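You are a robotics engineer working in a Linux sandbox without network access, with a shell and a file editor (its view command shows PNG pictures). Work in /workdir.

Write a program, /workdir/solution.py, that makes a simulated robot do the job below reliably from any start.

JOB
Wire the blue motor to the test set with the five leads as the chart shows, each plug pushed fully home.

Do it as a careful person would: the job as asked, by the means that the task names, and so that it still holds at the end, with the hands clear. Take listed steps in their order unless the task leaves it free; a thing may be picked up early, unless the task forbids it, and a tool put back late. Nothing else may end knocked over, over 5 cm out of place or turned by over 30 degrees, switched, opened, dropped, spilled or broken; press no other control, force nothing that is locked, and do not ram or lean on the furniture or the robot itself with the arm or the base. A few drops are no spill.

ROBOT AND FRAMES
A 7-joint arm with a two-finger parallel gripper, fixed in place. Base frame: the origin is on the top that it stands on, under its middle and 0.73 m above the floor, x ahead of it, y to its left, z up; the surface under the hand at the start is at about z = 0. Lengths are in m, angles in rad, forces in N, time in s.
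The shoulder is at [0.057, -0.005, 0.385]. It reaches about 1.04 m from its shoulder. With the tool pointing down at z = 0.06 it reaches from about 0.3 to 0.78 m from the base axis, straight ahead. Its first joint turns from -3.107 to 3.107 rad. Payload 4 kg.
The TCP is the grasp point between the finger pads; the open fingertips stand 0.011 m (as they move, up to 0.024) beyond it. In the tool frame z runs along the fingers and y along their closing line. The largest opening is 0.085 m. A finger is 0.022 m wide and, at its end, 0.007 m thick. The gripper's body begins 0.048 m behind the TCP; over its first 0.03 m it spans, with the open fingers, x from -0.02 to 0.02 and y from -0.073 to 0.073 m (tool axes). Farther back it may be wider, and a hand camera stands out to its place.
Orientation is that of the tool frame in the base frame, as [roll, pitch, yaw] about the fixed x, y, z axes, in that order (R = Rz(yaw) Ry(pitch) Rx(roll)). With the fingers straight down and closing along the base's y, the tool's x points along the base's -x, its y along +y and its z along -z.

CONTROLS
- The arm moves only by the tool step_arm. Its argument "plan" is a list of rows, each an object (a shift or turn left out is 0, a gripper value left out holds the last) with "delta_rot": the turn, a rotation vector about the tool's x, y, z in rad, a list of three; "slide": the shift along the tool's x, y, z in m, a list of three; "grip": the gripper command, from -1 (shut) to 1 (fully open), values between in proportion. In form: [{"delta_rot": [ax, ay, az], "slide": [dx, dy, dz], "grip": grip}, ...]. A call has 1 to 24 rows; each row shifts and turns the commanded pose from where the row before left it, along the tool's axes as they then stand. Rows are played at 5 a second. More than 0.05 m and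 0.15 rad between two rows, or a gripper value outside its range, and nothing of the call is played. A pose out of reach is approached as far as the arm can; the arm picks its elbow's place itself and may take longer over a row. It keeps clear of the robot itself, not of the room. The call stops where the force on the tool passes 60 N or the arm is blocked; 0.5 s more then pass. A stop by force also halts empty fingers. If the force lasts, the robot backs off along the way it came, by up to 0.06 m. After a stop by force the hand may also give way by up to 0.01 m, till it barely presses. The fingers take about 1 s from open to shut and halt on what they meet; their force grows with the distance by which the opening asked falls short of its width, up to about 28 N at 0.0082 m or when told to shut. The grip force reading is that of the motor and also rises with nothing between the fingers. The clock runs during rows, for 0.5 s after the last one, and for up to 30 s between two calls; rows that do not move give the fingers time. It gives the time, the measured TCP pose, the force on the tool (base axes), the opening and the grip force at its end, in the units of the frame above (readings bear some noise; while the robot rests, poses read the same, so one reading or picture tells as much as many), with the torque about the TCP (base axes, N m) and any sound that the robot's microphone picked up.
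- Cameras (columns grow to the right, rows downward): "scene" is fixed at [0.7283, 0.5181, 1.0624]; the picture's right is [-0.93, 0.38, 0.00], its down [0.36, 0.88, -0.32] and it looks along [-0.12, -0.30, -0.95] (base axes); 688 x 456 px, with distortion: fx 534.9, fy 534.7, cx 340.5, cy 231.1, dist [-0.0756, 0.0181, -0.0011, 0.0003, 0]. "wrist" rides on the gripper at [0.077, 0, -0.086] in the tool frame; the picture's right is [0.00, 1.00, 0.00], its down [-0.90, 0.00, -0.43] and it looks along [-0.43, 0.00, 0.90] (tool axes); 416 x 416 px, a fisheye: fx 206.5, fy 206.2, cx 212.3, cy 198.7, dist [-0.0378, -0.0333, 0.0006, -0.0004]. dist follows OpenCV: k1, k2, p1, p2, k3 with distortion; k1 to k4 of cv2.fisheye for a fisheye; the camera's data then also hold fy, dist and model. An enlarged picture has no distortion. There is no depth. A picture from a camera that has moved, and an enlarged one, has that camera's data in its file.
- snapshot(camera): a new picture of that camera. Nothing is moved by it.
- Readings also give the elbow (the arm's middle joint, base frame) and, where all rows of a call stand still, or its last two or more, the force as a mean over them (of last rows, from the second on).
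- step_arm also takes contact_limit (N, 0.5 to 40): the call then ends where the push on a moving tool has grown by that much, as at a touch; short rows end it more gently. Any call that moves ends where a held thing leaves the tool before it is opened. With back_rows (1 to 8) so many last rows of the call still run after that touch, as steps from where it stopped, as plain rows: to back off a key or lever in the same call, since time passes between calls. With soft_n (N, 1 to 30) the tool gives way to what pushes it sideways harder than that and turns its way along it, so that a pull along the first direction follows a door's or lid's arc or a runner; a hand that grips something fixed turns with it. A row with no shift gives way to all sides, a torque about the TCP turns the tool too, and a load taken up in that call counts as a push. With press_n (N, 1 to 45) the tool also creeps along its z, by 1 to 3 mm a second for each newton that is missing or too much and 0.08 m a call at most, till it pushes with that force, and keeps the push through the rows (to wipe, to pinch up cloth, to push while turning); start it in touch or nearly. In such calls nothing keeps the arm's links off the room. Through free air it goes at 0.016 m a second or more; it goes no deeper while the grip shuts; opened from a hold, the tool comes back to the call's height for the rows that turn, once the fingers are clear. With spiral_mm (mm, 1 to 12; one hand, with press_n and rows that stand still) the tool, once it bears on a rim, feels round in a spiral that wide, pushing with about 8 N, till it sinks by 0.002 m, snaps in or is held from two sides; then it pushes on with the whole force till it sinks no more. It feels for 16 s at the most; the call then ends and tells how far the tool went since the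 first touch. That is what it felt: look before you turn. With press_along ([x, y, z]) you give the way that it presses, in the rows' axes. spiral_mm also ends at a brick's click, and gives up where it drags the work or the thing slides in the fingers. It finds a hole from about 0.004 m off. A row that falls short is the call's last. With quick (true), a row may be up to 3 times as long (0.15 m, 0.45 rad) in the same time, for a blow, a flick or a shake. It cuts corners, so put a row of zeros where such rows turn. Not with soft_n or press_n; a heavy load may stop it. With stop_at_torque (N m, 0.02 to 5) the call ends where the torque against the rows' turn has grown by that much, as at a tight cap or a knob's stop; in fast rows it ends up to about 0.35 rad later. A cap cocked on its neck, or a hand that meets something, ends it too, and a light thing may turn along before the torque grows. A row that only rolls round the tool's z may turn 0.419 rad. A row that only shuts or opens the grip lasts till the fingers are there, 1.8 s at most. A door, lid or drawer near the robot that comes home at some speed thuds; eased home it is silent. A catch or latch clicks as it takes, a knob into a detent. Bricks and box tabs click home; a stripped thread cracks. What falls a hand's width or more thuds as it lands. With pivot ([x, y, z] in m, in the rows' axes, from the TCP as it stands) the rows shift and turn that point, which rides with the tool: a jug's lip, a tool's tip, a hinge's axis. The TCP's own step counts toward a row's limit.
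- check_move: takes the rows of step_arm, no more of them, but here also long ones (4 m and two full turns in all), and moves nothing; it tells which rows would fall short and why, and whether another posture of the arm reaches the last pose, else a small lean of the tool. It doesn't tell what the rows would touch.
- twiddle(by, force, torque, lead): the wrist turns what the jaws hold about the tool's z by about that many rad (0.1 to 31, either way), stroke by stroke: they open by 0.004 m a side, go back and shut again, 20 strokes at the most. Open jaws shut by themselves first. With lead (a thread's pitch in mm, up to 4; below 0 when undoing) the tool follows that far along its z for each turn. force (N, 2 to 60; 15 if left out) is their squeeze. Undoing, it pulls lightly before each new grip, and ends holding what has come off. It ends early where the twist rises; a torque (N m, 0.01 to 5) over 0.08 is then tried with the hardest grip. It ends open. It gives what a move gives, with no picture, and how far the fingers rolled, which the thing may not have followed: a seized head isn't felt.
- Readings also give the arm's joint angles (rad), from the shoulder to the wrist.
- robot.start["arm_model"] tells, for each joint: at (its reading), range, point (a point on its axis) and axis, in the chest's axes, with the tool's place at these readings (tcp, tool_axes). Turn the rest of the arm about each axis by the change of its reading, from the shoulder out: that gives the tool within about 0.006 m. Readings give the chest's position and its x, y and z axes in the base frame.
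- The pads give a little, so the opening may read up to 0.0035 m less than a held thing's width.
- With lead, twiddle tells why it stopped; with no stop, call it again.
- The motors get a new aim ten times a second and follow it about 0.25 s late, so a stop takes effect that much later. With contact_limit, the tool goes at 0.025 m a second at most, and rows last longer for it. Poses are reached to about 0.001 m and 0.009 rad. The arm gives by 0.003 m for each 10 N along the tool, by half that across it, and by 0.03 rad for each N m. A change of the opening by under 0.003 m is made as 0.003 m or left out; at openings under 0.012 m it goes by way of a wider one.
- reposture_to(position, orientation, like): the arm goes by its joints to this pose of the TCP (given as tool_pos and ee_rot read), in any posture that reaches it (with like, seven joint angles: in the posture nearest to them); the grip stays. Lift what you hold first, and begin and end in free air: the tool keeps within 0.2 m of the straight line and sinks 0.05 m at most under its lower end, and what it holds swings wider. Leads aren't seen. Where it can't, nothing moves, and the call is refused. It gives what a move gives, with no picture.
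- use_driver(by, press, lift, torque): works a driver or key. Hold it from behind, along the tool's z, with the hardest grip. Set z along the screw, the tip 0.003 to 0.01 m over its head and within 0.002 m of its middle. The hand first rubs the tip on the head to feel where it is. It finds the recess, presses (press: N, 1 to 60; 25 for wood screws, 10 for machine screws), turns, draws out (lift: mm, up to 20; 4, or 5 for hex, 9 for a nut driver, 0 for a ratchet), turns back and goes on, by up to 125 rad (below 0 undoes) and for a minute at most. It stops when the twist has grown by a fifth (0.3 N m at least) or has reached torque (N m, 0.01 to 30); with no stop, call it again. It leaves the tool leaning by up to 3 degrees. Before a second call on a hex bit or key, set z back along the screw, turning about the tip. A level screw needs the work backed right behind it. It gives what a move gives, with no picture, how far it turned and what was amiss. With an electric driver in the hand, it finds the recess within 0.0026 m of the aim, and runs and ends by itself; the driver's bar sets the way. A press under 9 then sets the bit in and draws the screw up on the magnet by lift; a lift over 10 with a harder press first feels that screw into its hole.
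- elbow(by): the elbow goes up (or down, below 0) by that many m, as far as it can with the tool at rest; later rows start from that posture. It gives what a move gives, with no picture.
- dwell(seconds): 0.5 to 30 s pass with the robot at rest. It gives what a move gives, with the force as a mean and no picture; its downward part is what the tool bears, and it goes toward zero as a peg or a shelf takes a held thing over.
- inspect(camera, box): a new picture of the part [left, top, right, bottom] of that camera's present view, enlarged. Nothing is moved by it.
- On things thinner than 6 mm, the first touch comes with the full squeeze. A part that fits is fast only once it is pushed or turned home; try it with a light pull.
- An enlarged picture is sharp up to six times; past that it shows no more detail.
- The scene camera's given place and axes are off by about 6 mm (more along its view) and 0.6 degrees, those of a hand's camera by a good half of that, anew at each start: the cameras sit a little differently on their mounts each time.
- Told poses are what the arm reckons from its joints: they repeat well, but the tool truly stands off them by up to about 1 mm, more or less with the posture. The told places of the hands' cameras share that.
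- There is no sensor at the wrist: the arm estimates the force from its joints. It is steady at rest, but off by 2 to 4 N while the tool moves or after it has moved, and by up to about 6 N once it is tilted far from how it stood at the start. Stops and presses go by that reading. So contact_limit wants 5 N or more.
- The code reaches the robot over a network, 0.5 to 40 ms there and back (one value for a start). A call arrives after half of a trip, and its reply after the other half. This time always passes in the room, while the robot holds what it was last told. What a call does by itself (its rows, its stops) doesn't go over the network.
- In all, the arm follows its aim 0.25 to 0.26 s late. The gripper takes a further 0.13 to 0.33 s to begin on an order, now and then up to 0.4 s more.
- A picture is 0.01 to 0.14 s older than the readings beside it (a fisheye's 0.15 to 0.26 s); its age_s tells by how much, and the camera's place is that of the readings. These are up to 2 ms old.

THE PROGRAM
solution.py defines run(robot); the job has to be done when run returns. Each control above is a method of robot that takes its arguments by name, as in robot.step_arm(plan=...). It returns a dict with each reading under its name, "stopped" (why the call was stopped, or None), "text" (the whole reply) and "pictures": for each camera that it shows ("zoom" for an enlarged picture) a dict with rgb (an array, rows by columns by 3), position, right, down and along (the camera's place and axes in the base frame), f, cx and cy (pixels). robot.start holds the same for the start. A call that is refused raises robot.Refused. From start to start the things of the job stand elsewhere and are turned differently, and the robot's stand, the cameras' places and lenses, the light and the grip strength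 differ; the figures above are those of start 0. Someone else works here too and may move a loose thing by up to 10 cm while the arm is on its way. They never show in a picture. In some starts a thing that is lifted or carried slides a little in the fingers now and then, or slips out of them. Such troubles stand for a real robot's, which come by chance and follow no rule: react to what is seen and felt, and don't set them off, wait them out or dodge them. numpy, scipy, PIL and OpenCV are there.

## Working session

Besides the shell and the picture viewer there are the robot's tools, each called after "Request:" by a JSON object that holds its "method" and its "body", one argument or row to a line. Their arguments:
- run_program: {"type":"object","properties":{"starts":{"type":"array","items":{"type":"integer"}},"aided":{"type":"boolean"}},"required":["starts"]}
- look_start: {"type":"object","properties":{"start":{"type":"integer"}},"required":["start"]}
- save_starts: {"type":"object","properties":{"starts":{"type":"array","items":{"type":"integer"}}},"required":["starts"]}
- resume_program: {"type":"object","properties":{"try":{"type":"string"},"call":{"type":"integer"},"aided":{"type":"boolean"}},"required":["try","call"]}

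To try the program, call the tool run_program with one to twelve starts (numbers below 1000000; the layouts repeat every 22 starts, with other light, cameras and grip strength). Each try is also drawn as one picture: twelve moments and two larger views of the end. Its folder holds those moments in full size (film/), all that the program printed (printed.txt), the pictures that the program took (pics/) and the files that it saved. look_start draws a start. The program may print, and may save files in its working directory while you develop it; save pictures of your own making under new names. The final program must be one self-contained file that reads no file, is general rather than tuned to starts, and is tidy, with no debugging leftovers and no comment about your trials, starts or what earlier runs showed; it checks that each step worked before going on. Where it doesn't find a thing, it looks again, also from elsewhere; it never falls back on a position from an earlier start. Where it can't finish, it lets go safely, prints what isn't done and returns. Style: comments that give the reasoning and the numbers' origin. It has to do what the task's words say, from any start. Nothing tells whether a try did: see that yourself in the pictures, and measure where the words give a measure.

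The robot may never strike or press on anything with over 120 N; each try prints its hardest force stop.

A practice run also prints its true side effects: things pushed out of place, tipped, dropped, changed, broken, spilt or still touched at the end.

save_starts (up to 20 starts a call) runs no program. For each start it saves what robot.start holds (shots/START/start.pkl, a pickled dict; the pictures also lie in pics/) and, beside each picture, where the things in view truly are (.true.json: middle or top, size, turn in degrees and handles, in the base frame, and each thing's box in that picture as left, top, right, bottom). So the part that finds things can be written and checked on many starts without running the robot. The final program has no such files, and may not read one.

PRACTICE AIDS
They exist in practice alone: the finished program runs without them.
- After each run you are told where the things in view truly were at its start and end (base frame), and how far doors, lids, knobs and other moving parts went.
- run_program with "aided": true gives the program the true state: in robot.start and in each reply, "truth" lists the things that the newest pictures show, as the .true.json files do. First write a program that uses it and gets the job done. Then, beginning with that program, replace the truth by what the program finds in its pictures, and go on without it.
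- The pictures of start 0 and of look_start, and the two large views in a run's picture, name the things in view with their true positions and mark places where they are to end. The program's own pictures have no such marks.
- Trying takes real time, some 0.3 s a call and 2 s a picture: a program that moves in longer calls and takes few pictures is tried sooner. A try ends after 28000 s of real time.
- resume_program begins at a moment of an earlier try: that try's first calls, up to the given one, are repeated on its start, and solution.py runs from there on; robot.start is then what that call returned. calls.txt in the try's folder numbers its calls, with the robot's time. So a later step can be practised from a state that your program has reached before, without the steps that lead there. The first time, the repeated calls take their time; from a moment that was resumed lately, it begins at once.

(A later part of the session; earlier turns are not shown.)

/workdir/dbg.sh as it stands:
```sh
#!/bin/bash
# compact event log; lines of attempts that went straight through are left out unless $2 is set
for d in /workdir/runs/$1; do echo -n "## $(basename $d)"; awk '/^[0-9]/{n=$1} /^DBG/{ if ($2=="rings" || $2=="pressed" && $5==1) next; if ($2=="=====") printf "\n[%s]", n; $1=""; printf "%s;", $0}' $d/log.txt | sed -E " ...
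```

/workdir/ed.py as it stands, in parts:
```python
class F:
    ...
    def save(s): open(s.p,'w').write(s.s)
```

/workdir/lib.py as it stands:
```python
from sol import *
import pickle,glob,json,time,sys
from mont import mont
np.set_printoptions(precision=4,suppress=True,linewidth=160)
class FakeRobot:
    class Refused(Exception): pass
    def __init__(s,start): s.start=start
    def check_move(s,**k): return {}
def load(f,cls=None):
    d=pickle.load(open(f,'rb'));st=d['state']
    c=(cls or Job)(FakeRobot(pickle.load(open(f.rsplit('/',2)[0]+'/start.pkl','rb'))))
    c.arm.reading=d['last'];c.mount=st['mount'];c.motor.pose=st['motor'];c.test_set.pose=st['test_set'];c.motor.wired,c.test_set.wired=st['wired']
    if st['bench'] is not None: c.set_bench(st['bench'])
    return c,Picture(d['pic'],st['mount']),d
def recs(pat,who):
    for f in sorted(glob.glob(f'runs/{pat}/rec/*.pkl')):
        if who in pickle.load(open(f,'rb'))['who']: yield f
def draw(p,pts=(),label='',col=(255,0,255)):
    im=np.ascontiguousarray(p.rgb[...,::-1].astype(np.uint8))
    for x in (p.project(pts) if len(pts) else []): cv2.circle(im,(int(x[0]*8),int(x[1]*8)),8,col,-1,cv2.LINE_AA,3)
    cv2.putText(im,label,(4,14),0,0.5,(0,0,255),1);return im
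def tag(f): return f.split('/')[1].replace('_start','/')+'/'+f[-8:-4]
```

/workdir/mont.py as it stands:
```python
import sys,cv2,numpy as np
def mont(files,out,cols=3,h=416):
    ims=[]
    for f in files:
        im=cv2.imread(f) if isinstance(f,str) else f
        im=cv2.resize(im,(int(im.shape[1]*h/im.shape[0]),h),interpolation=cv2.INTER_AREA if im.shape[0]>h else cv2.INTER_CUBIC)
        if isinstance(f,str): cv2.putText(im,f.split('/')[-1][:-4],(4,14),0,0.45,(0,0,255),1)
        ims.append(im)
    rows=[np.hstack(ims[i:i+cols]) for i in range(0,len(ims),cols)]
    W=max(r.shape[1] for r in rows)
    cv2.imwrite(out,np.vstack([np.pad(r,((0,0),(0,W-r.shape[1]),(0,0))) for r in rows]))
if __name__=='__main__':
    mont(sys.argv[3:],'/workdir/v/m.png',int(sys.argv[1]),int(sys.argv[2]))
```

Request:
{"method": "run_program", "body": {
  "starts": [52,8,74,79,0,1,2,3,4,5,6,7],
  "aided": true
}}

```text
start 52: the program ran to its end; ended at 3401 s after 1931 calls; force stops 0; side effects: none; picture: runs/065_start52/film.png
truly, at the start (base frame, m): red test lead middle [0.519, 0.247, 0.003]; red plug middle [0.828, 0.26, 0.006], turned 86.0 degrees; red plug middle [0.212, 0.265, 0.007], turned 164.0 degrees; black test lead middle [0.538, 0.164, 0.003]; black plug middle [0.847, 0.159, 0.006], turned 82.0 degrees; black plug middle [0.229, 0.167, 0.006], turned 9.0 degrees; yellow test lead middle [0.603, 0.323, 0.002]; yellow plug middle [0.912, 0.314, 0.006], turned 61.0 degrees; yellow plug middle [0.293, 0.331, 0.006], turned 56.0 degrees; blue test lead middle [0.494, 0.182, 0.002]; blue plug middle [0.796, 0.215, 0.006], turned 94.0 degrees; blue plug middle [0.192, 0.136, 0.006], turned -80.0 degrees; green test lead middle [0.413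, 0.256, 0.003]; green plug middle [0.717, 0.294, 0.006], turned 96.0 degrees; green plug middle [0.108, 0.235, 0.006], turned 94.0 degrees; wiring chart middle [0.605, -0.193, 0.133], turned -173.0 degrees
truly, at the end (base frame, m): red test lead middle [0.466, 0.155, 0.093]; red plug middle [0.581, 0.215, 0.007], turned -114.0 degrees; red plug middle [0.421, 0.061, 0.149], turned 110.0 degrees; black test lead middle [0.508, 0.151, 0.093]; black plug middle [0.687, 0.091, 0.081], turned 103.0 degrees; black plug middle [0.36, 0.092, 0.149], turned -85.0 degrees; yellow test lead middle [0.518, 0.16, 0.083]; yellow plug middle [0.648, 0.082, 0.081], turned 74.0 degrees; yellow plug middle [0.398, 0.095, 0.149], turned -128.0 degrees; blue test lead middle [0.513, 0.145, 0.096]; blue plug middle [0.609, 0.074, 0.083], turned 96.0 degrees; blue plug middle [0.383, 0.058, 0.149], turned -128.0 degrees; green test lead middle [0.507, 0.14, 0.115]; green plug middle [0.57, 0.065, 0.082], turned 92.0 degrees; green plug middle [0.345, 0.054, 0.15], turned -153.0 degrees; motor test set middle [0.656, 0.045, 0.035], turned -167.0 degrees

start 8: the program ran to its end; ended at 1049 s after 698 calls; force stops 0; side effects: none; picture: runs/065_start8/film.png
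truly, at the start (base frame, m): red test lead middle [0.519, 0.247, 0.003]; red plug middle [0.828, 0.26, 0.006], turned 86.0 degrees; red plug middle [0.212, 0.265, 0.007], turned 164.0 degrees; black test lead middle [0.538, 0.164, 0.003]; black plug middle [0.847, 0.159, 0.006], turned 82.0 degrees; black plug middle [0.229, 0.167, 0.006], turned 9.0 degrees; yellow test lead middle [0.603, 0.323, 0.002]; yellow plug middle [0.912, 0.314, 0.006], turned 61.0 degrees; yellow plug middle [0.293, 0.331, 0.006], turned 56.0 degrees; blue test lead middle [0.494, 0.182, 0.002]; blue plug middle [0.796, 0.214, 0.006], turned 94.0 degrees; blue plug middle [0.192, 0.136, 0.006], turned -80.0 degrees; green test lead middle [0.413, 0.256, 0.003]; green plug middle [0.717, 0.293, 0.006], turned 96.0 degrees; green plug middle [0.108, 0.235, 0.006], turned 94.0 degrees; wiring chart middle [0.605, -0.193, 0.133], turned -173.0 degrees
truly, at the end (base frame, m): red test lead middle [0.559, 0.14, 0.1]; red plug middle [0.726, 0.1, 0.081], turned 134.0 degrees; red plug middle [0.418, 0.061, 0.149], turned 120.0 degrees; black test lead middle [0.503, 0.141, 0.088]; black plug middle [0.687, 0.09, 0.081], turned 104.0 degrees; black plug middle [0.358, 0.092, 0.149], turned -86.0 degrees; yellow test lead middle [0.523, 0.153, 0.088]; yellow plug middle [0.648, 0.081, 0.081], turned 104.0 degrees; yellow plug middle [0.396, 0.095, 0.149], turned -131.0 degrees; blue test lead middle [0.46, 0.143, 0.102]; blue plug middle [0.609, 0.072, 0.081], turned 119.0 degrees; blue plug middle [0.38, 0.058, 0.149], turned -130.0 degrees; green test lead middle [0.46, 0.141, 0.115]; green plug middle [0.57, 0.062, 0.081], turned 133.0 degrees; green plug middle [0.342, 0.055, 0.149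], turned -84.0 degrees; motor test set middle [0.657, 0.044, 0.035], turned -167.0 degrees

start 74: the program ran to its end; ended at 1134 s after 815 calls; force stops 0; side effects: none; picture: runs/065_start74/film.png
truly, at the start (base frame, m): red test lead middle [0.519, 0.247, 0.003]; red plug middle [0.828, 0.26, 0.006], turned 86.0 degrees; red plug middle [0.212, 0.265, 0.007], turned 164.0 degrees; black test lead middle [0.538, 0.164, 0.003]; black plug middle [0.847, 0.159, 0.006], turned 82.0 degrees; black plug middle [0.229, 0.167, 0.006], turned 9.0 degrees; yellow test lead middle [0.603, 0.323, 0.002]; yellow plug middle [0.912, 0.314, 0.006], turned 61.0 degrees; yellow plug middle [0.293, 0.331, 0.006], turned 56.0 degrees; blue test lead middle [0.494, 0.182, 0.002]; blue plug middle [0.796, 0.214, 0.006], turned 94.0 degrees; blue plug middle [0.192, 0.136, 0.006], turned -80.0 degrees; green test lead middle [0.413, 0.256, 0.003]; green plug middle [0.717, 0.293, 0.006], turned 96.0 degrees; green plug middle [0.108, 0.235, 0.006], turned 94.0 degrees; motor test set middle [0.657, 0.044, 0.035], turned -167.0 degrees
truly, at the end (base frame, m): red test lead middle [0.55, 0.139, 0.105]; red plug middle [0.726, 0.1, 0.081], turned 88.0 degrees; red plug middle [0.418, 0.061, 0.149], turned -160.0 degrees; black test lead middle [0.516, 0.15, 0.095]; black plug middle [0.687, 0.09, 0.081], turned 103.0 degrees; black plug middle [0.359, 0.092, 0.149], turned -130.0 degrees; yellow test lead middle [0.523, 0.153, 0.089]; yellow plug middle [0.648, 0.081, 0.081], turned 104.0 degrees; yellow plug middle [0.396, 0.095, 0.149], turned -131.0 degrees; blue test lead middle [0.446, 0.136, 0.107]; blue plug middle [0.609, 0.072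, 0.081], turned 118.0 degrees; blue plug middle [0.38, 0.058, 0.149], turned -83.0 degrees; green test lead middle [0.46, 0.138, 0.13]; green plug middle [0.57, 0.062, 0.081], turned 133.0 degrees; green plug middle [0.342, 0.055, 0.149], turned -85.0 degrees; motor test set middle [0.657, 0.044, 0.035], turned -167.0 degrees

start 79: the program ran to its end; ended at 1458 s after 1041 calls; force stops 0; side effects: none; picture: runs/065_start79/film.png
truly, at the start (base frame, m): red test lead middle [0.47, 0.303, 0.003]; red plug middle [0.779, 0.307, 0.006], turned -80.0 degrees; red plug middle [0.16, 0.306, 0.006], turned 84.0 degrees; black test lead middle [0.55, 0.184, 0.002]; black plug middle [0.852, 0.115, 0.006], turned -104.0 degrees; black plug middle [0.248, 0.25, 0.011], turned -62.0 degrees; yellow test lead middle [0.593, 0.362, 0.002]; yellow plug middle [0.902, 0.351, 0.006], turned 61.0 degrees; yellow plug middle [0.283, 0.372, 0.006], turned 49.0 degrees; blue test lead middle [0.428, 0.27, 0.003]; blue plug middle [0.733, 0.26, 0.006], turned 102.0 degrees; blue plug middle [0.127, 0.27, 0.006], turned 94.0 degrees; green test lead middle [0.435, 0.295, 0.002]; green plug middle [0.738, 0.341, 0.006], turned 64.0 degrees; green plug middle [0.137, 0.221, 0.006], turned 69.0 degrees; blue motor middle [0.326, 0.154, 0.069], turned -179.0 degrees
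truly, at the end (base frame, m): red test lead middle [0.499, 0.223, 0.108]; red plug middle [0.699, 0.17, 0.081], turned 87.0 degrees; red plug middle [0.364, 0.138, 0.149], turned -90.0 degrees; black test lead middle [0.466, 0.232, 0.105]; black plug middle [0.659, 0.172, 0.081], turned 87.0 degrees; black plug middle [0.307, 0.172, 0.149], turned -59.0 degrees; yellow test lead middle [0.491, 0.245, 0.096]; yellow plug middle [0.619, 0.174, 0.081], turned 87.0 degrees; yellow plug middle [0.344, 0.173, 0.149], turned -120.0 degrees; blue test lead middle [0.45, 0.234, 0.104]; blue plug middle [0.579, 0.177, 0.081], turned 86.0 degrees; blue plug middle [0.326, 0.137, 0.149], turned -44.0 degrees; green test lead middle [0.395, 0.232, 0.094]; green plug middle [0.539, 0.179, 0.081], turned 87.0 degrees; green plug middle [0.288, 0.136, 0.149], turned -73.0 degrees; motor test set middle [0.617, 0.136, 0.035], turned 177.0 degrees

start 0: the program ran to its end; ended at 974 s after 637 calls; force stops 0; side effects: none; picture: runs/065_start0/film.png
truly, at the start (base frame, m): red test lead middle [0.563, 0.268, 0.002]; red plug middle [0.873, 0.281, 0.006], turned 30.0 degrees; red plug middle [0.254, 0.255, 0.006], turned 52.0 degrees; black test lead middle [0.631, 0.202, 0.003]; black plug middle [0.939, 0.188, 0.006], turned 84.0 degrees; black plug middle [0.326, 0.225, 0.006], turned -75.0 degrees; yellow test lead middle [0.492, 0.32, 0.002]; yellow plug middle [0.801, 0.315, 0.006], turned 62.0 degrees; yellow plug middle [0.182, 0.325, 0.006], turned 51.0 degrees; blue test lead middle [0.461, 0.215, 0.002]; blue plug middle [0.765, 0.227, 0.006], turned 109.0 degrees; blue plug middle [0.155, 0.202, 0.006], turned 93.0 degrees; green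 test lead middle [0.488, 0.289, 0.002]; green plug middle [0.796, 0.298, 0.006], turned 91.0 degrees; green plug middle [0.179, 0.295, 0.006], turned 80.0 degrees; blue motor middle [0.384, 0.061, 0.069], turned 164.0 degrees
truly, at the end (base frame, m): red test lead middle [0.548, 0.154, 0.125]; red plug middle [0.74, 0.116, 0.081], turned 84.0 degrees; red plug middle [0.416, 0.035, 0.149], turned -123.0 degrees; black test lead middle [0.53, 0.166, 0.107]; black plug middle [0.701, 0.11, 0.081], turned 98.0 degrees; black plug middle [0.371, 0.085, 0.149], turned -137.0 degrees; yellow test lead middle [0.544, 0.172, 0.108]; yellow plug middle [0.661, 0.104, 0.081], turned 143.0 degrees; yellow plug middle [0.408, 0.074, 0.149], turned -152.0 degrees; blue test lead middle [0.471, 0.016, 0.115]; blue plug middle [0.621, 0.098, 0.081], turned 98.0 degrees; blue plug middle [0.379, 0.045, 0.149], turned -62.0 degrees; green test lead middle [0.441, 0.019, 0.099]; green plug middle [0.582, 0.092, 0.081], turned 98.0 degrees; green plug middle [0.343, 0.056, 0.149], turned -62.0 degrees; motor test set middle [0.667, 0.066, 0.035], turned -172.0 degrees

start 1: the program ran to its end; ended at 925 s after 611 calls; force stops 0; side effects: te green lead is still touched; picture: runs/065_start1/film.png
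truly, at the start (base frame, m): red test lead middle [0.685, -0.085, 0.002]; red plug middle [0.914, -0.293, 0.006], turned 7.0 degrees; red plug middle [0.456, 0.123, 0.006], turned -3.0 degrees; black test lead middle [0.599, -0.115, 0.002]; black plug middle [0.812, -0.339, 0.006], turned 15.0 degrees; black plug middle [0.385, 0.109, 0.006], turned 24.0 degrees; yellow test lead middle [0.672, -0.003, 0.002]; yellow plug middle [0.894, -0.217, 0.006], turned 19.0 degrees; yellow plug middle [0.448, 0.212, 0.006], turned 14.0 degrees; blue test lead middle [0.544, -0.002, 0.002]; blue plug middle [0.758, -0.226, 0.006], turned 12.0 degrees; blue plug middle [0.329, 0.221, 0.006], turned 30.0 degrees; green test lead middle [0.592, 0.03, 0.002]; green plug middle [0.817, -0.183, 0.006], turned 33.0 degrees; green plug middle [0.367, 0.242, 0.006], turned 35.0 degrees; blue motor middle [0.403, -0.075, 0.069], turned 155.0 degrees
truly, at the end (base frame, m): red test lead middle [0.593, -0.13, 0.121]; red plug middle [0.669, -0.299, 0.081], turned 43.0 degrees; red plug middle [0.43, -0.106, 0.149], turned -116.0 degrees; black test lead middle [0.557, -0.095, 0.113]; black plug middle [0.642, -0.269, 0.081], turned 43.0 degrees; black plug middle [0.394, -0.05, 0.149], turned -115.0 degrees; yellow test lead middle [0.567, -0.081, 0.106]; yellow plug middle [0.615, -0.24, 0.081], turned 42.0 degrees; yellow plug middle [0.428, -0.066, 0.149], turned -115.0 degrees; blue test lead middle [0.437, -0.191, 0.122]; blue plug middle [0.588, -0.21, 0.081], turned 42.0 degrees; blue plug middle [0.396, -0.09, 0.149], turned -100.0 degrees; green test lead middle [0.49, -0.189, 0.233]; green plug middle [0.561, -0.181, 0.081], turned 42.0 degrees; green plug middle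 [0.361, -0.074, 0.149], turned -100.0 degrees; motor test set middle [0.587, -0.265, 0.035], turned 132.0 degrees

start 2: the program ran to its end; ended at 889 s after 609 calls; force stops 0; side effects: none; picture: runs/065_start2/film.png
truly, at the start (base frame, m): red test lead middle [0.494, 0.326, 0.003]; red plug middle [0.799, 0.316, 0.006], turned 71.0 degrees; red plug middle [0.186, 0.348, 0.006], turned 89.0 degrees; black test lead middle [0.504, 0.336, 0.005]; black plug middle [0.804, 0.373, 0.006], turned -91.0 degrees; black plug middle [0.205, 0.294, 0.006], turned 119.0 degrees; yellow test lead middle [0.439, 0.434, 0.002]; yellow plug middle [0.748, 0.441, 0.006], turned 64.0 degrees; yellow plug middle [0.129, 0.426, 0.006], turned 59.0 degrees; blue test lead middle [0.418, 0.312, 0.004]; blue plug middle [0.722, 0.336, 0.006], turned 107.0 degrees; blue plug middle [0.112, 0.311, 0.006], turned -89.0 degrees; green test lead middle [0.417, 0.376, 0.002]; green plug middle [0.726, 0.386, 0.006], turned 79.0 degrees; green plug middle [0.107, 0.365, 0.006], turned 80.0 degrees; blue motor middle [0.333, 0.167, 0.069], turned 171.0 degrees
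truly, at the end (base frame, m): red test lead middle [0.492, 0.245, 0.126]; red plug middle [0.685, 0.199, 0.081], turned -6.0 degrees; red plug middle [0.368, 0.144, 0.149], turned 81.0 degrees; black test lead middle [0.459, 0.255, 0.096]; black plug middle [0.645, 0.202, 0.081], turned 84.0 degrees; black plug middle [0.318, 0.189, 0.149], turned -69.0 degrees; yellow test lead middle [0.443, 0.262, 0.105]; yellow plug middle [0.605, 0.206, 0.081], turned 84.0 degrees; yellow plug middle [0.355, 0.183, 0.149], turned -54.0 degrees; blue test lead middle [0.433, 0.256, 0.108]; blue plug middle [0.565, 0.21, 0.081], turned 40.0 degrees; blue plug middle [0.331, 0.15, 0.149], turned -54.0 degrees; green test lead middle [0.378, 0.254, 0.098]; green plug middle [0.526, 0.214, 0.081], turned 84.0 degrees; green plug middle [0.293, 0.156, 0.149], turned -69.0 degrees; motor test set middle [0.602, 0.168, 0.035], turned 175.0 degrees

start 3: the program ran to its end; ended at 1088 s after 688 calls; force stops 0; side effects: none; picture: runs/065_start3/film.png
truly, at the start (base frame, m): red test lead middle [0.602, 0.346, 0.003]; red plug middle [0.908, 0.381, 0.006], turned -87.0 degrees; red plug middle [0.295, 0.307, 0.006], turned 91.0 degrees; black test lead middle [0.621, 0.315, 0.002]; black plug middle [0.927, 0.278, 0.006], turned -113.0 degrees; black plug middle [0.316, 0.349, 0.006], turned 106.0 degrees; yellow test lead middle [0.521, 0.476, 0.002]; yellow plug middle [0.83, 0.476, 0.006], turned 63.0 degrees; yellow plug middle [0.211, 0.474, 0.006], turned 58.0 degrees; blue test lead middle [0.493, 0.365, 0.003]; blue plug middle [0.8, 0.354, 0.008], turned 88.0 degrees; blue plug middle [0.183, 0.359, 0.006], turned -88.0 degrees; green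 test lead middle [0.453, 0.438, 0.002]; green plug middle [0.763, 0.446, 0.006], turned 78.0 degrees; green plug middle [0.144, 0.429, 0.006], turned 80.0 degrees; blue motor middle [0.392, 0.196, 0.069], turned 178.0 degrees
truly, at the end (base frame, m): red test lead middle [0.559, 0.29, 0.128]; red plug middle [0.748, 0.24, 0.081], turned 66.0 degrees; red plug middle [0.43, 0.178, 0.149], turned -47.0 degrees; black test lead middle [0.531, 0.301, 0.107]; black plug middle [0.709, 0.247, 0.081], turned 80.0 degrees; black plug middle [0.374, 0.216, 0.149], turned -122.0 degrees; yellow test lead middle [0.507, 0.309, 0.113]; yellow plug middle [0.669, 0.253, 0.081], turned 80.0 degrees; yellow plug middle [0.412, 0.215, 0.149], turned -61.0 degrees; blue test lead middle [0.512, 0.167, 0.102]; blue plug middle [0.63, 0.259, 0.081], turned 125.0 degrees; blue plug middle [0.392, 0.179, 0.149], turned -47.0 degrees; green test lead middle [0.434, 0.293, 0.097]; green plug middle [0.59, 0.266, 0.081], turned 82.0 degrees; green plug middle [0.354, 0.181, 0.149], turned -47.0 degrees; motor test set middle [0.663, 0.215, 0.035], turned 171.0 degrees

start 4: the program ran to its end; ended at 908 s after 627 calls; force stops 0; side effects: none; picture: runs/065_start4/film.png
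truly, at the start (base frame, m): red test lead middle [0.573, 0.286, 0.003]; red plug middle [0.88, 0.258, 0.006], turned 64.0 degrees; red plug middle [0.275, 0.353, 0.006], turned 73.0 degrees; black test lead middle [0.586, 0.328, 0.002]; black plug middle [0.885, 0.363, 0.006], turned 78.0 degrees; black plug middle [0.286, 0.292, 0.006], turned -33.0 degrees; yellow test lead middle [0.487, 0.433, 0.002]; yellow plug middle [0.796, 0.429, 0.006], turned 62.0 degrees; yellow plug middle [0.177, 0.437, 0.006], turned 57.0 degrees; blue test lead middle [0.494, 0.321, 0.005]; blue plug middle [0.797, 0.315, 0.006], turned -100.0 degrees; blue plug middle [0.19, 0.339, 0.006], turned 77.0 degrees; green test lead middle [0.49, 0.402, 0.002]; green plug middle [0.8, 0.4, 0.006], turned 76.0 degrees; green plug middle [0.181, 0.402, 0.006], turned 78.0 degrees; blue motor middle [0.381, 0.143, 0.069], turned -163.0 degrees
truly, at the end (base frame, m): red test lead middle [0.531, 0.238, 0.117]; red plug middle [0.735, 0.2, 0.081], turned 129.0 degrees; red plug middle [0.423, 0.138, 0.149], turned -103.0 degrees; black test lead middle [0.512, 0.242, 0.094]; black plug middle [0.695, 0.204, 0.081], turned 84.0 degrees; black plug middle [0.358, 0.155, 0.149], turned -118.0 degrees; yellow test lead middle [0.492, 0.254, 0.102]; yellow plug middle [0.656, 0.209, 0.081], turned 84.0 degrees; yellow plug middle [0.394, 0.166, 0.149], turned -73.0 degrees; blue test lead middle [0.484, 0.248, 0.098]; blue plug middle [0.616, 0.213, 0.081], turned 127.0 degrees; blue plug middle [0.387, 0.126, 0.149], turned -104.0 degrees; green test lead middle [0.423, 0.234, 0.097]; green plug middle [0.576, 0.218, 0.081], turned 83.0 degrees; green plug middle [0.35, 0.115, 0.149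], turned -57.0 degrees; motor test set middle [0.651, 0.171, 0.035], turned 174.0 degrees

start 5: the program ran to its end; ended at 940 s after 611 calls; force stops 0; side effects: none; picture: runs/065_start5/film.png
truly, at the start (base frame, m): red test lead middle [0.601, -0.034, 0.003]; red plug middle [0.81, -0.262, 0.006], turned -60.0 degrees; red plug middle [0.395, 0.198, 0.007], turned 127.0 degrees; black test lead middle [0.489, -0.033, 0.003]; black plug middle [0.718, -0.24, 0.006], turned 42.0 degrees; black plug middle [0.263, 0.178, 0.006], turned -126.0 degrees; yellow test lead middle [0.672, -0.024, 0.002]; yellow plug middle [0.869, -0.263, 0.006], turned 22.0 degrees; yellow plug middle [0.474, 0.213, 0.006], turned -4.0 degrees; blue test lead middle [0.581, -0.128, 0.002]; blue plug middle [0.769, -0.365, 0.006], turned -73.0 degrees; blue plug middle [0.407, 0.115, 0.006], turned 44.0 degrees; green test lead middle [0.546, 0.054, 0.002]; green plug middle [0.788, -0.139, 0.007], turned 145.0 degrees; green plug middle [0.312, 0.255, 0.006], turned 39.0 degrees; blue motor middle [0.344, -0.05, 0.069], turned 144.0 degrees
truly, at the end (base frame, m): red test lead middle [0.521, -0.116, 0.111]; red plug middle [0.616, -0.291, 0.081], turned 68.0 degrees; red plug middle [0.365, -0.087, 0.149], turned -111.0 degrees; black test lead middle [0.486, -0.085, 0.105]; black plug middle [0.591, -0.259, 0.081], turned 38.0 degrees; black plug middle [0.34, -0.024, 0.149], turned -111.0 degrees; yellow test lead middle [0.511, -0.082, 0.092]; yellow plug middle [0.566, -0.228, 0.081], turned 24.0 degrees; yellow plug middle [0.371, -0.046, 0.149], turned -126.0 degrees; blue test lead middle [0.486, -0.074, 0.093]; blue plug middle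 [0.541, -0.196, 0.081], turned 38.0 degrees; blue plug middle [0.334, -0.064, 0.149], turned -157.0 degrees; green test lead middle [0.434, -0.033, 0.096]; green plug middle [0.516, -0.165, 0.081], turned 38.0 degrees; green plug middle [0.304, -0.042, 0.149], turned -81.0 degrees; motor test set middle [0.536, -0.251, 0.035], turned 128.0 degrees

start 6: the program ran to its end; ended at 1054 s after 696 calls; force stops 0; side effects: none; picture: runs/065_start6/film.png
truly, at the start (base frame, m): red test lead middle [0.563, 0.249, 0.008]; red plug middle [0.871, 0.229, 0.006], turned 90.0 degrees; red plug middle [0.255, 0.264, 0.006], turned -87.0 degrees; black test lead middle [0.627, 0.254, 0.005]; black plug middle [0.935, 0.282, 0.006], turned 90.0 degrees; black plug middle [0.322, 0.199, 0.007], turned -81.0 degrees; yellow test lead middle [0.557, 0.323, 0.002]; yellow plug middle [0.866, 0.308, 0.006], turned 61.0 degrees; yellow plug middle [0.248, 0.337, 0.006], turned 47.0 degrees; blue test lead middle [0.465, 0.235, 0.002]; blue plug middle [0.772, 0.222, 0.006], turned 104.0 degrees; blue plug middle [0.158, 0.247, 0.006], turned 88.0 degrees; green test lead middle [0.433, 0.294, 0.002]; green plug middle [0.742, 0.295, 0.006], turned 78.0 degrees; green plug middle [0.123, 0.292, 0.006], turned 79.0 degrees; wiring chart middle [0.62, -0.165, 0.133], turned 175.0 degrees
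truly, at the end (base frame, m): red test lead middle [0.535, 0.162, 0.119]; red plug middle [0.723, 0.1, 0.081], turned -97.0 degrees; red plug middle [0.401, 0.074, 0.149], turned 159.0 degrees; black test lead middle [0.509, 0.166, 0.103]; black plug middle [0.683, 0.105, 0.081], turned -52.0 degrees; black plug middle [0.348, 0.116, 0.149], turned 10.0 degrees; yellow test lead middle [0.507, 0.183, 0.092]; yellow plug middle [0.643, 0.11, 0.081], turned 84.0 degrees; yellow plug middle [0.386, 0.112, 0.149], turned -96.0 degrees; blue test lead middle [0.5, 0.175, 0.101]; blue plug middle [0.604, 0.115, 0.081], turned 82.0 degrees; blue plug middle [0.363, 0.078, 0.149], turned -141.0 degrees; green test lead middle [0.446, 0.164, 0.108]; green plug middle [0.564, 0.12, 0.081], turned 82.0 degrees; green plug middle [0.326, 0.082, 0.149], turned -82.0 degrees; motor test set middle [0.638, 0.072, 0.035], turned 173.0 degrees

start 7: the program ran to its end; ended at 1035 s after 719 calls; force stops 0; side effects: none; picture: runs/065_start7/film.png
truly, at the start (base frame, m): red test lead middle [0.451, 0.414, 0.002]; red plug middle [0.757, 0.432, 0.006], turned 85.0 degrees; red plug middle [0.145, 0.396, 0.006], turned 67.0 degrees; black test lead middle [0.365, 0.294, 0.002]; black plug middle [0.673, 0.325, 0.006], turned 67.0 degrees; black plug middle [0.057, 0.262, 0.006], turned 76.0 degrees; yellow test lead middle [0.486, 0.382, 0.005]; yellow plug middle [0.783, 0.37, 0.006], turned 85.0 degrees; yellow plug middle [0.203, 0.464, 0.006], turned -108.0 degrees; blue test lead middle [0.315, 0.355, 0.002]; blue plug middle [0.624, 0.361, 0.006], turned 51.0 degrees; blue plug middle [0.005, 0.348, 0.006], turned 77.0 degrees; green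 test lead middle [0.343, 0.432, 0.002]; green plug middle [0.652, 0.449, 0.006], turned 77.0 degrees; green plug middle [0.035, 0.414, 0.006], turned 84.0 degrees; blue motor middle [0.266, 0.255, 0.069], turned 179.0 degrees
truly, at the end (base frame, m): red test lead middle [0.444, 0.325, 0.119]; red plug middle [0.626, 0.254, 0.081], turned 96.0 degrees; red plug middle [0.305, 0.242, 0.149], turned -61.0 degrees; black test lead middle [0.419, 0.323, 0.106]; black plug middle [0.586, 0.25, 0.081], turned 143.0 degrees; black plug middle [0.249, 0.279, 0.149], turned -136.0 degrees; yellow test lead middle [0.404, 0.336, 0.101]; yellow plug middle [0.547, 0.246, 0.081], turned 96.0 degrees; yellow plug middle [0.287, 0.278, 0.149], turned -76.0 degrees; blue test lead middle [0.36, 0.331, 0.118]; blue plug middle [0.507, 0.242, 0.081], turned 95.0 degrees; blue plug middle [0.267, 0.242, 0.149], turned -61.0 degrees; green test lead middle [0.321, 0.327, 0.109]; green plug middle [0.467, 0.238, 0.081], turned 111.0 degrees; green plug middle [0.229, 0.243, 0.149], turned -46.0 degrees; motor test set middle [0.55, 0.208, 0.035], turned -174.0 degrees
```

```bash
cd /workdir; ./dbg.sh '065_start*' | grep -v "^\[[0-9]*\] [a-z]* [a-z]*;\( rough[^;]*;\( slip [^;]*;\)*\)\? over [^;]*; hop [^;]*; push T [^;]*;$" | cut -c1-260
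```

```text
## 065_start0
[201] yellow set; rough[.13,-.05];
[238] yellow set; rear 25.0; over .0 5.0; hop 5.2; push T -12.0;
[327] green set; rear 25.0; over -.3 5.1; hop 5.7; push T -12.5;
[637] END 10 t 973.9 real 1422;
## 065_start1
[291] green set; rear 25.0; over -.0 6.7; hop 1.2; hop -.1; hop 5.5; push T -11.8;
[348] green motor; rear 25.0; over -1.2 6.3; hop 7.7; push T -9.1;
[556] red motor; rear 15.0; over -.5 6.4; hop 5.9; push T -11.4;
[611] END 10 t 924.8 real 1408;
## 065_start2
[86] black set; rear 25.0; over 1.3 6.1; hop 5.8; push T -16.2;
[129] black motor; rough[-.43,-.17];
[157] black motor; rear 25.0; over -.0 6.2; hop 5.6; push T -16.8;
[283] green set; rear 25.0; over -.0 6.1; hop 6.0; push T -15.9;
[433] blue motor; rear 25.0; over -.5 6.6; hop 5.5; push T -17.5;
[609] END 10 t 888.8 real 1457;
## 065_start3
[281] green set; rear 25.0; over -.4 6.7; hop 5.6; push T -15.4;
[379] blue set; rough[.12,-.17]; slip 7.0; slip 3.8; slip 2.0; !! the arm fell short;
[590] red motor; rough[-.39,-.21];
[688] END 10 t 1088.5 real 1637;
## 065_start4
[86] black set; over 6.7 5.8; hop 1.4; hop .1; hop 5.2; push T -12.2;
[189] yellow set; rough[.19,-.04];
[410] blue set; rough[.18,-.15]; slip 3.1; over 3.7 6.2; hop 5.0; push F -7.7; circle F -8.4; circle T -13.1;
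[464] blue motor; rear 25.0; over .0 6.5; hop 5.7; push T -11.3;
[627] END 10 t 907.8 real 1439;
## 065_start5
[289] green set; rear 25.0; over -2.3 6.1; hop 5.4; push T -11.2;
[341] green motor; rear 25.0; over -.5 6.7; hop 5.8; push T -11.1;
[550] red motor; rear 25.0; over .0 6.0; hop 5.9; push T -11.4;
[611] END 10 t 940.4 real 1512;
## 065_start52
[87] black set; rough[.23,-.21]; !! the arm stopped: stopped in row 5: the held thing left the tool;
[159] black motor; rough[-.39,-.2];
[340] green set; rear 25.0; over 2.5 6.2; hop 5.7; push T -11.5;
[389] green motor; rake -.0021 [-.48,-.12];
[418] green motor; rough[-.49,-.07]; slip -5.9; slip -2.0; !! the arm stopped: its elbow is at the wall;
[679] red motor; !! the red plug lies under the wired leads; afresh; drawn T [.3,.9,.4] .0132;
[728] red set; !! the red plug lies under the wired leads;
[797] red set; rough[-.1,-.15];
[838] red set; rough[-.04,-.14]; !! the fingers landed on something;
[870] red set; rough[-.04,-.14]; !! the fingers landed on something;
[904] red set; rough[-.04,-.14]; !! the fingers landed on something;
[939] red set; rough[-.04,-.14]; !! the fingers landed on something;
[977] red set; rough[-.04,-.14]; !! the fingers landed on something;
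[1015] red set; rough[-.04,-.14]; afresh; drawn T [-.4,.8,.7] .0135;
[1080] red motor; rough[-.18,-.18];
[1126] red motor; rough[-.17,-.13]; slip -9.7; slip -14.7; slip -14.6; !! the arm fell short;
[1240] red set; noroute [(1,0,1000,16)]; rough[.14,-.11];
[1281] red set; noroute [(1,0,1000,20)]; rough[.16,-.11];
[1321] red set; noroute [(1,0,1000,21)]; rake .0011 [.18,-.12];
[1341] red set; noroute [(1,0,1000,39)]; rake .0016 [.17,-.08];
[1393] red set; noroute [(1,0,1000,70)]; rough[.14,-.04];
[1426] red set; noroute [(1,0,1000,40)]; rough[.16,-.1];
[1460] red set; noroute [(1,0,1000,38)]; rake .0016 [.22,-.13];
[1481] red set; noroute [(1,0,1000,50)]; rough[.17,-.07];
[1518] red set; noroute [(1,0,1000,32)]; rough[.18,-.12];
[1553] red set; noroute [(1,0,1000,40)]; rake .0022 [.22,-.15];
[1572] red set; noroute [(1,0,1000,42)]; rake .0022 [.19,-.11]; afresh; drawn T [-.3,.6,-.1] .0132;
[1619] red set; noroute [(1,0,1000,125)]; rake -.0021 [.23,-.08];
[1686] red motor; !! the red plug lies under the wired leads; afresh; drawn T [-.2,.2,-.7] .014;
[1768] red set; rough[-.08,-.21]; !! the fingers didnt get the lead alone;
[1805] red set; rough[-.08,-.21];
[1849] red set; !! the arm stopped: stopped in row 5: the held thing left the tool;
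[1855] red set; !! the arm stopped: stopped in row 5: the arm was blocked;
[1859] red set; !! the arm stopped: stopped in row 5: the arm was blocked;
[1863] red set; !! the arm stopped: stopped in row 5: the arm was blocked;
[1867] red set; !! the arm stopped: stopped in row 3: the arm was blocked;
[1931] END 9 t 3401.3 real 5067;
## 065_start6
[130] black motor; rake -.0003 [-.36,-.16];
[156] black motor; rough[-.37,-.11]; !! the fingers landed on something;
[342] green set; rear 25.0; over -.6 6.4; hop 5.3; push T -11.7;
[390] green motor; rear 25.0; over -.4 5.9; hop 6.0; push T -11.3;
[500] blue motor; rough[-.45,-.11];
[543] blue motor; rear 15.0; over -.5 6.0; hop 5.9; push T -11.8;
[696] END 10 t 1053.6 real 1615;
## 065_start7
[88] turn 48.0 [.2664 .2565 .1382]; lift 48.0 56.0; stage [-3 -2 -4] [-6 -8 2] .0104; stage [-2 -2 -2] [-10 -9 -6] .0108; stage [-3 3 -4] [-16 -4 -16] .0112; stage [1 1 1] [-14 -1 -13] .0108; stage [1 1 1] [-13 -1 -12] .0104; stage [2 -1 -1] [-11 -3 -14] .0108
[126] turn -1.0 [.2998 .1806 .1378];
[126] black set; rough[.11,-.19];
[207] black motor; rough[-.42,-.24];
[286] turn -49.0 [.2999 .1802 .1381]; lift -49.0 56.0; stage [0 -3 -4] [2 -6 -5] .0108; stage [0 -1 -2] [3 -10 -9] .0108; stage [-4 2 -4] [-8 -11 -20] .0112; stage [0 0 0] [-7 -10 -20] .0108; stage [0 1 1] [-7 -11 -19] .0108; stage [1 1 -2] [-2 -6 -21] .0108; 
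[329] turn -.0 [.2675 .2603 .1382];
[480] green motor; rear 25.0; over 1.8 6.3; hop 6.0; push T -11.3;
[528] blue set; rear 25.0; over .0 6.7; hop 5.5; push T -11.4;
[719] END 10 t 1034.9 real 1544;
## 065_start74
[86] black set; rough[.22,-.21]; slip -.2; over 3.0 6.3; hop .5; hop .0; hop 5.1; push F -7.0; circle T -13.5;
[298] green set; rear 25.0; over .2 6.8; hop 5.6; push T -11.6;
[347] green motor; rake -.0017 [-.5,-.12];
[379] green motor; rear 15.0; over .0 6.9; hop 5.8; push T -11.4;
[584] red motor; rough[-.33,-.1]; slip -3.1; slip -4.3; slip -5.5; slip -4.9; slip -3.3; !! the cable keeps drawing the plug out of the pads;
[815] END 10 t 1133.9 real 1893;
## 065_start79
[79] set [[-120,0],[120,0]] 72.9; shove [618 224 72] [4 19 -4]; shove [617 224 72] [5 24 -6]; shove [617 224 72] [6 24 -6]; shove [615 221 79] [2 1 -2] stopped in row 13: the arm was; shove [616 232 78] [1 -3 1];
[108] set [[-120,0],[120,0]] 73.0; shove [617 224 72] [2 15 -4]; shove [617 224 72] [1 23 -7]; shove [617 224 72] [2 25 -7]; shove [622 186 89] [3 27 -16]; shove [623 187 88] [1 16 -10]; shove [623 188 88] [1 4 -3]; shove [624 197 87] [0 -1 0];
[141] set [[-118,-25],[122,-46]] 72.2; shove [614 22 75] [-3 -20 1]; shove [617 27 75] [-2 -28 -1]; shove [620 41 75] [3 -29 -3]; shove [621 54 75] [3 -27 -7]; shove [621 54 75] [4 -14 -4]; shove [619 53 76] [1 0 0]; shove [618 41 73] [1 1 -1];
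[174] set [[-117,-3],[123,-4]] 72.2; shove [620 221 71] [2 19 -4]; shove [620 220 72] [1 23 -4]; shove [620 220 72] [2 25 -6]; shove [620 220 72] [2 27 -6]; shove [624 181 88] [5 30 -19]; shove [624 181 86] [5 16 -14]; shove [625 182 87] [2 6 -4]; shove [626 1
[208] set [[-115,-31],[124,-51]] 71.5; shove [615 16 75] [1 -18 -1]; shove [614 18 76] [-2 -34 1]; shove [614 18 76] [-1 -50 -1]; shove [616 52 76] [2 -25 -6]; shove [616 52 76] [3 -13 -4]; shove [614 49 75] [1 0 1]; shove [613 37 73] [0 -1 0];
[241] set [[-117,1],[122,-10]] 71.6; shove [624 217 73] [3 16 -2]; shove [624 217 73] [5 22 -6]; shove [624 216 73] [5 25 -6]; shove [626 181 88] [6 30 -18]; shove [626 174 87] [2 12 -11]; shove [628 176 90] [0 -1 0]; shove [629 188 87] [1 -1 0];
[274] set [[-118,-34],[120,-64]] 70.0; shove [612 7 74] [-1 -19 0]; shove [612 7 74] [-5 -35 0]; shove [614 14 75] [1 -45 -9]; shove [616 29 75] [-8 -44 9]; shove [618 45 75] [0 -40 -6]; shove [620 55 75] [-3 -35 -6]; shove [620 55 75] [-1 -24 -6]; shove [620 
[310] set [[-115,5],[125,-9]] 70.0; shove [627 222 71] [6 17 -5]; shove [627 221 71] [7 24 -8]; shove [627 221 71] [8 26 -9]; shove [628 174 88] [4 18 -19]; shove [629 175 90] [1 5 -6]; shove [631 181 89] [1 -1 -3];
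[342] set [[-116,-29],[121,-65]] 70.0; shove [616 8 74] [-2 -22 0]; shove [616 8 74] [-6 -37 2]; shove [619 14 75] [-2 -43 -4]; shove [623 29 75] [1 -40 -4]; shove [625 44 75] [6 -41 -13]; shove [627 55 75] [3 -39 -7]; shove [627 55 75] [4 -26 -6]; shove [627 
[378] set [[-115,4],[125,-6]] 70.3;
[441] black motor; rough[-.38,-.14];
[473] black motor; rear 25.0; over -.2 6.5; hop 6.1; push T -11.3;
[620] green set; rear 25.0; over .1 7.2; hop 5.5; push T -11.3;
[669] green motor; rough[-.51,-.2]; blind;
[699] green motor; rear 25.0; over -.9 6.7; hop 7.5; push T -9.7;
[850] red set; over .0 6.5; hop 2.3; hop 1.3; hop .6; hop 1.3; hop 1.3; hop .5; hop .2; drawn T [-2.0,-.2,-3.3] .0128; over -.0 6.5; hop 6.1; push T -11.6;
[936] red motor; rough[-.39,-.12];
[982] red motor; rear 25.0; over -.3 6.9; hop 5.7; push T -11.3;
[1041] END 10 t 1457.7 real 2021;
## 065_start8
[146] black motor; rough[-.4,-.2];
[316] green set; rear 25.0; over .2 6.2; hop 5.5; push T -13.8;
[580] red motor; !! the fingers didnt get the lead alone;
[615] red motor; rough[-.33,-.23]; slip -9.5; slip -6.2; slip 1.1; over -14.2 3.4; hop 2.0; hop 6.2; push T -20.5;
[698] END 10 t 1049.1 real 1664;
```

```bash
cd /workdir; python - <<'E'
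from PIL import Image
import glob
m=Image.new('RGB',(1600,1000))
for i,s in enumerate((0,1,3,52)):
    f=sorted(glob.glob(f'runs/065_start{s}/film/*.png'))[-1]
    x=Image.open(f).resize((800,500));m.paste(x,(800*(i%2),500*(i//2)))
m.save('v/m.png')
E
```

```text
(no output)
```

View /workdir/v/m.png

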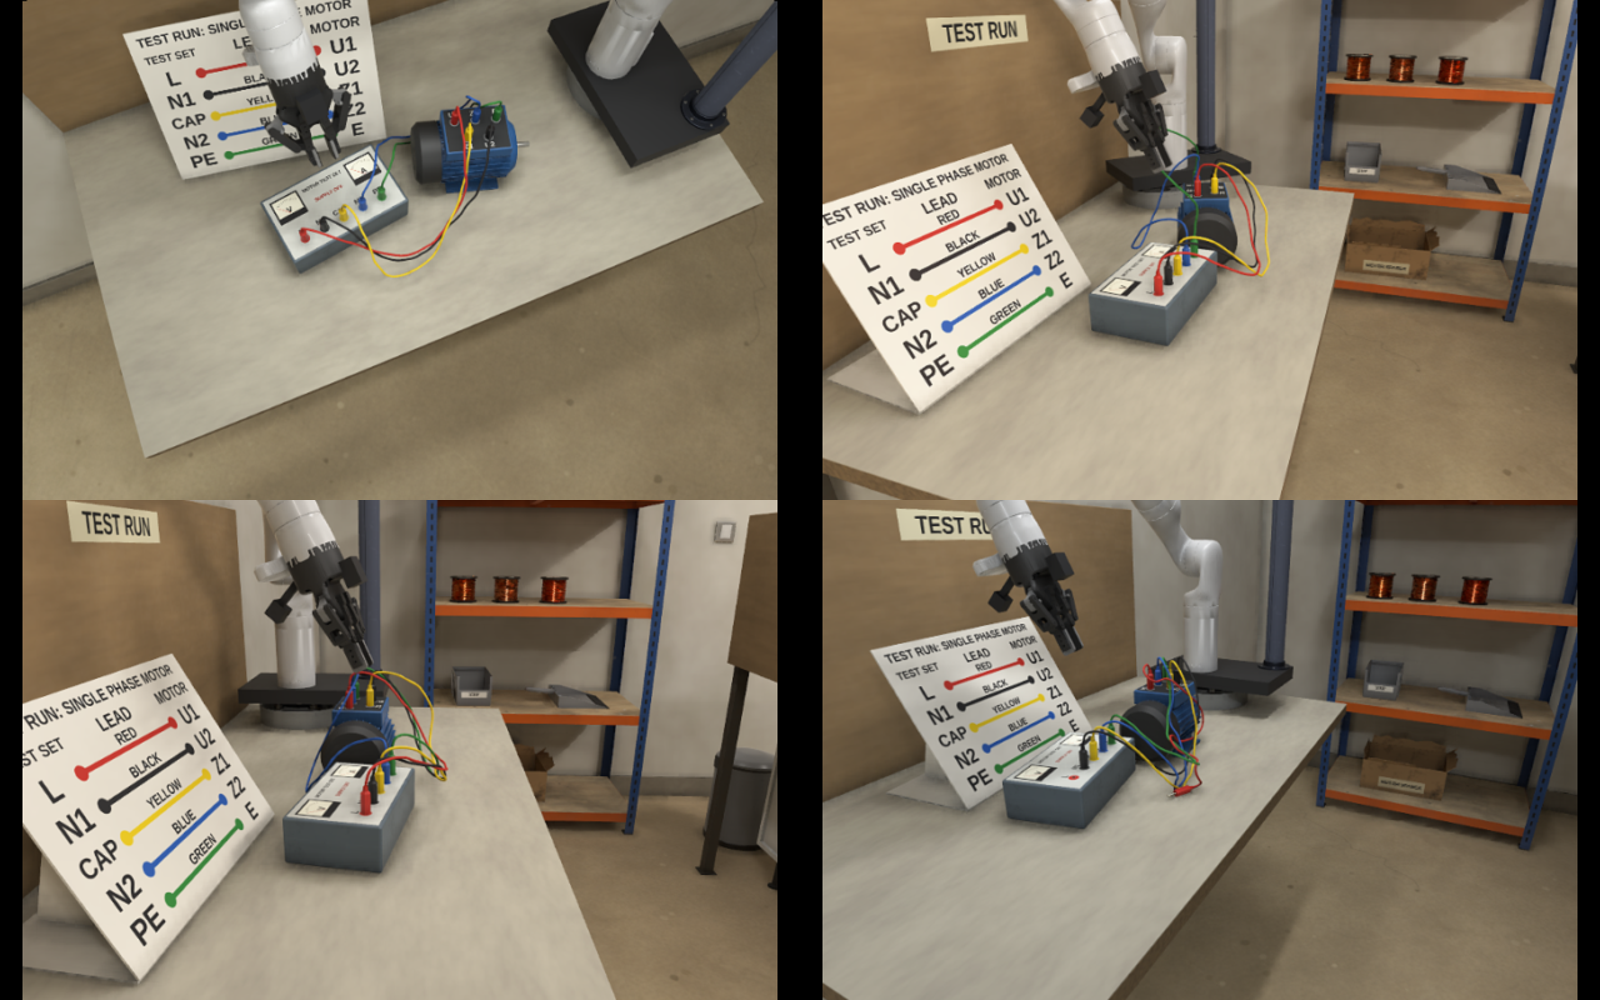

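```bash
cd /workdir; python - <<'E'
from lib import *
ims=[]
fs=[f for f in recs('065_start52','overlook')]
want=[679,728,797,838,1015,1080,1126,1240,1281,1393,1481,1686]
for n in want:
    f=next(f for f in fs if int(f[-8:-4])>n)
    c,p,d=load(f);ims.append(draw(p,label=f[-8:-4])[40:360,50:370])
mont(ims,'v/m.png',4,400)
E
grep -n "DBG" runs/065_start52/log.txt | sed -n '/red test set/,$p' | grep -i "rough" | head -12 | cut -c1-200
```

```text
879:DBG rough [0.008, 0.018, 0.0, 0.0, 0.0, 0.0] [[-0.1, -0.15], [-0.1, -0.15], [-0.02, -0.14]]
918:DBG rough [0.015, 0.018, 0.0, 0.0, 0.0, 0.0] [[-0.04, -0.14], [-0.04, -0.14], [-0.01, -0.13]]
949:DBG rough [0.008, 0.018, 0.0, 0.0, 0.0, 0.0] [[-0.04, -0.14], [-0.04, -0.14], [-0.01, -0.13]]
985:DBG rough [0.015, 0.018, 0.0, 0.0, 1.0, 0.0] [[-0.04, -0.14], [-0.04, -0.14], [-0.01, -0.14]]
1024:DBG rough [0.008, 0.018, 0.0, 0.0, 1.0, 0.0] [[-0.04, -0.14], [-0.04, -0.14], [-0.01, -0.13]]
1063:DBG rough [0.023, 0.018, 0.0, 0.0, 1.0, 0.0] [[-0.04, -0.14], [-0.04, -0.14], [-0.01, -0.14]]
1101:DBG rough [0.015, 0.018, 0.0, 0.209, 0.0, 0.0] [[-0.04, -0.14], [-0.04, -0.14], [-0.01, -0.14]]
1175:DBG rough [0.012, 0.034, 0.524, 0.0, 0.0, 0.0] [[-0.18, -0.18], [-0.17, -0.19], [-0.18, -0.13]]
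1208:DBG rough [0.008, 0.018, 0.0, 0.0, 0.0, 0.0] [[-0.17, -0.13], [-0.17, -0.13], [-0.19, -0.12]]
1337:DBG rough [0.015, 0.018, 0.0, -0.209, 0.0, 0.0] [[0.14, -0.11], [0.14, -0.11], [0.16, -0.11]]
1375:DBG rough [0.015, 0.018, 0.349, -0.209, 1.0, 0.0] [[0.16, -0.11], [0.16, -0.11], [0.18, -0.11]]
1482:DBG rough [0.015, 0.018, 0.349, -0.209, 1.0, 0.0] [[0.14, -0.04], [0.14, -0.04], [0.16, -0.1]]
```

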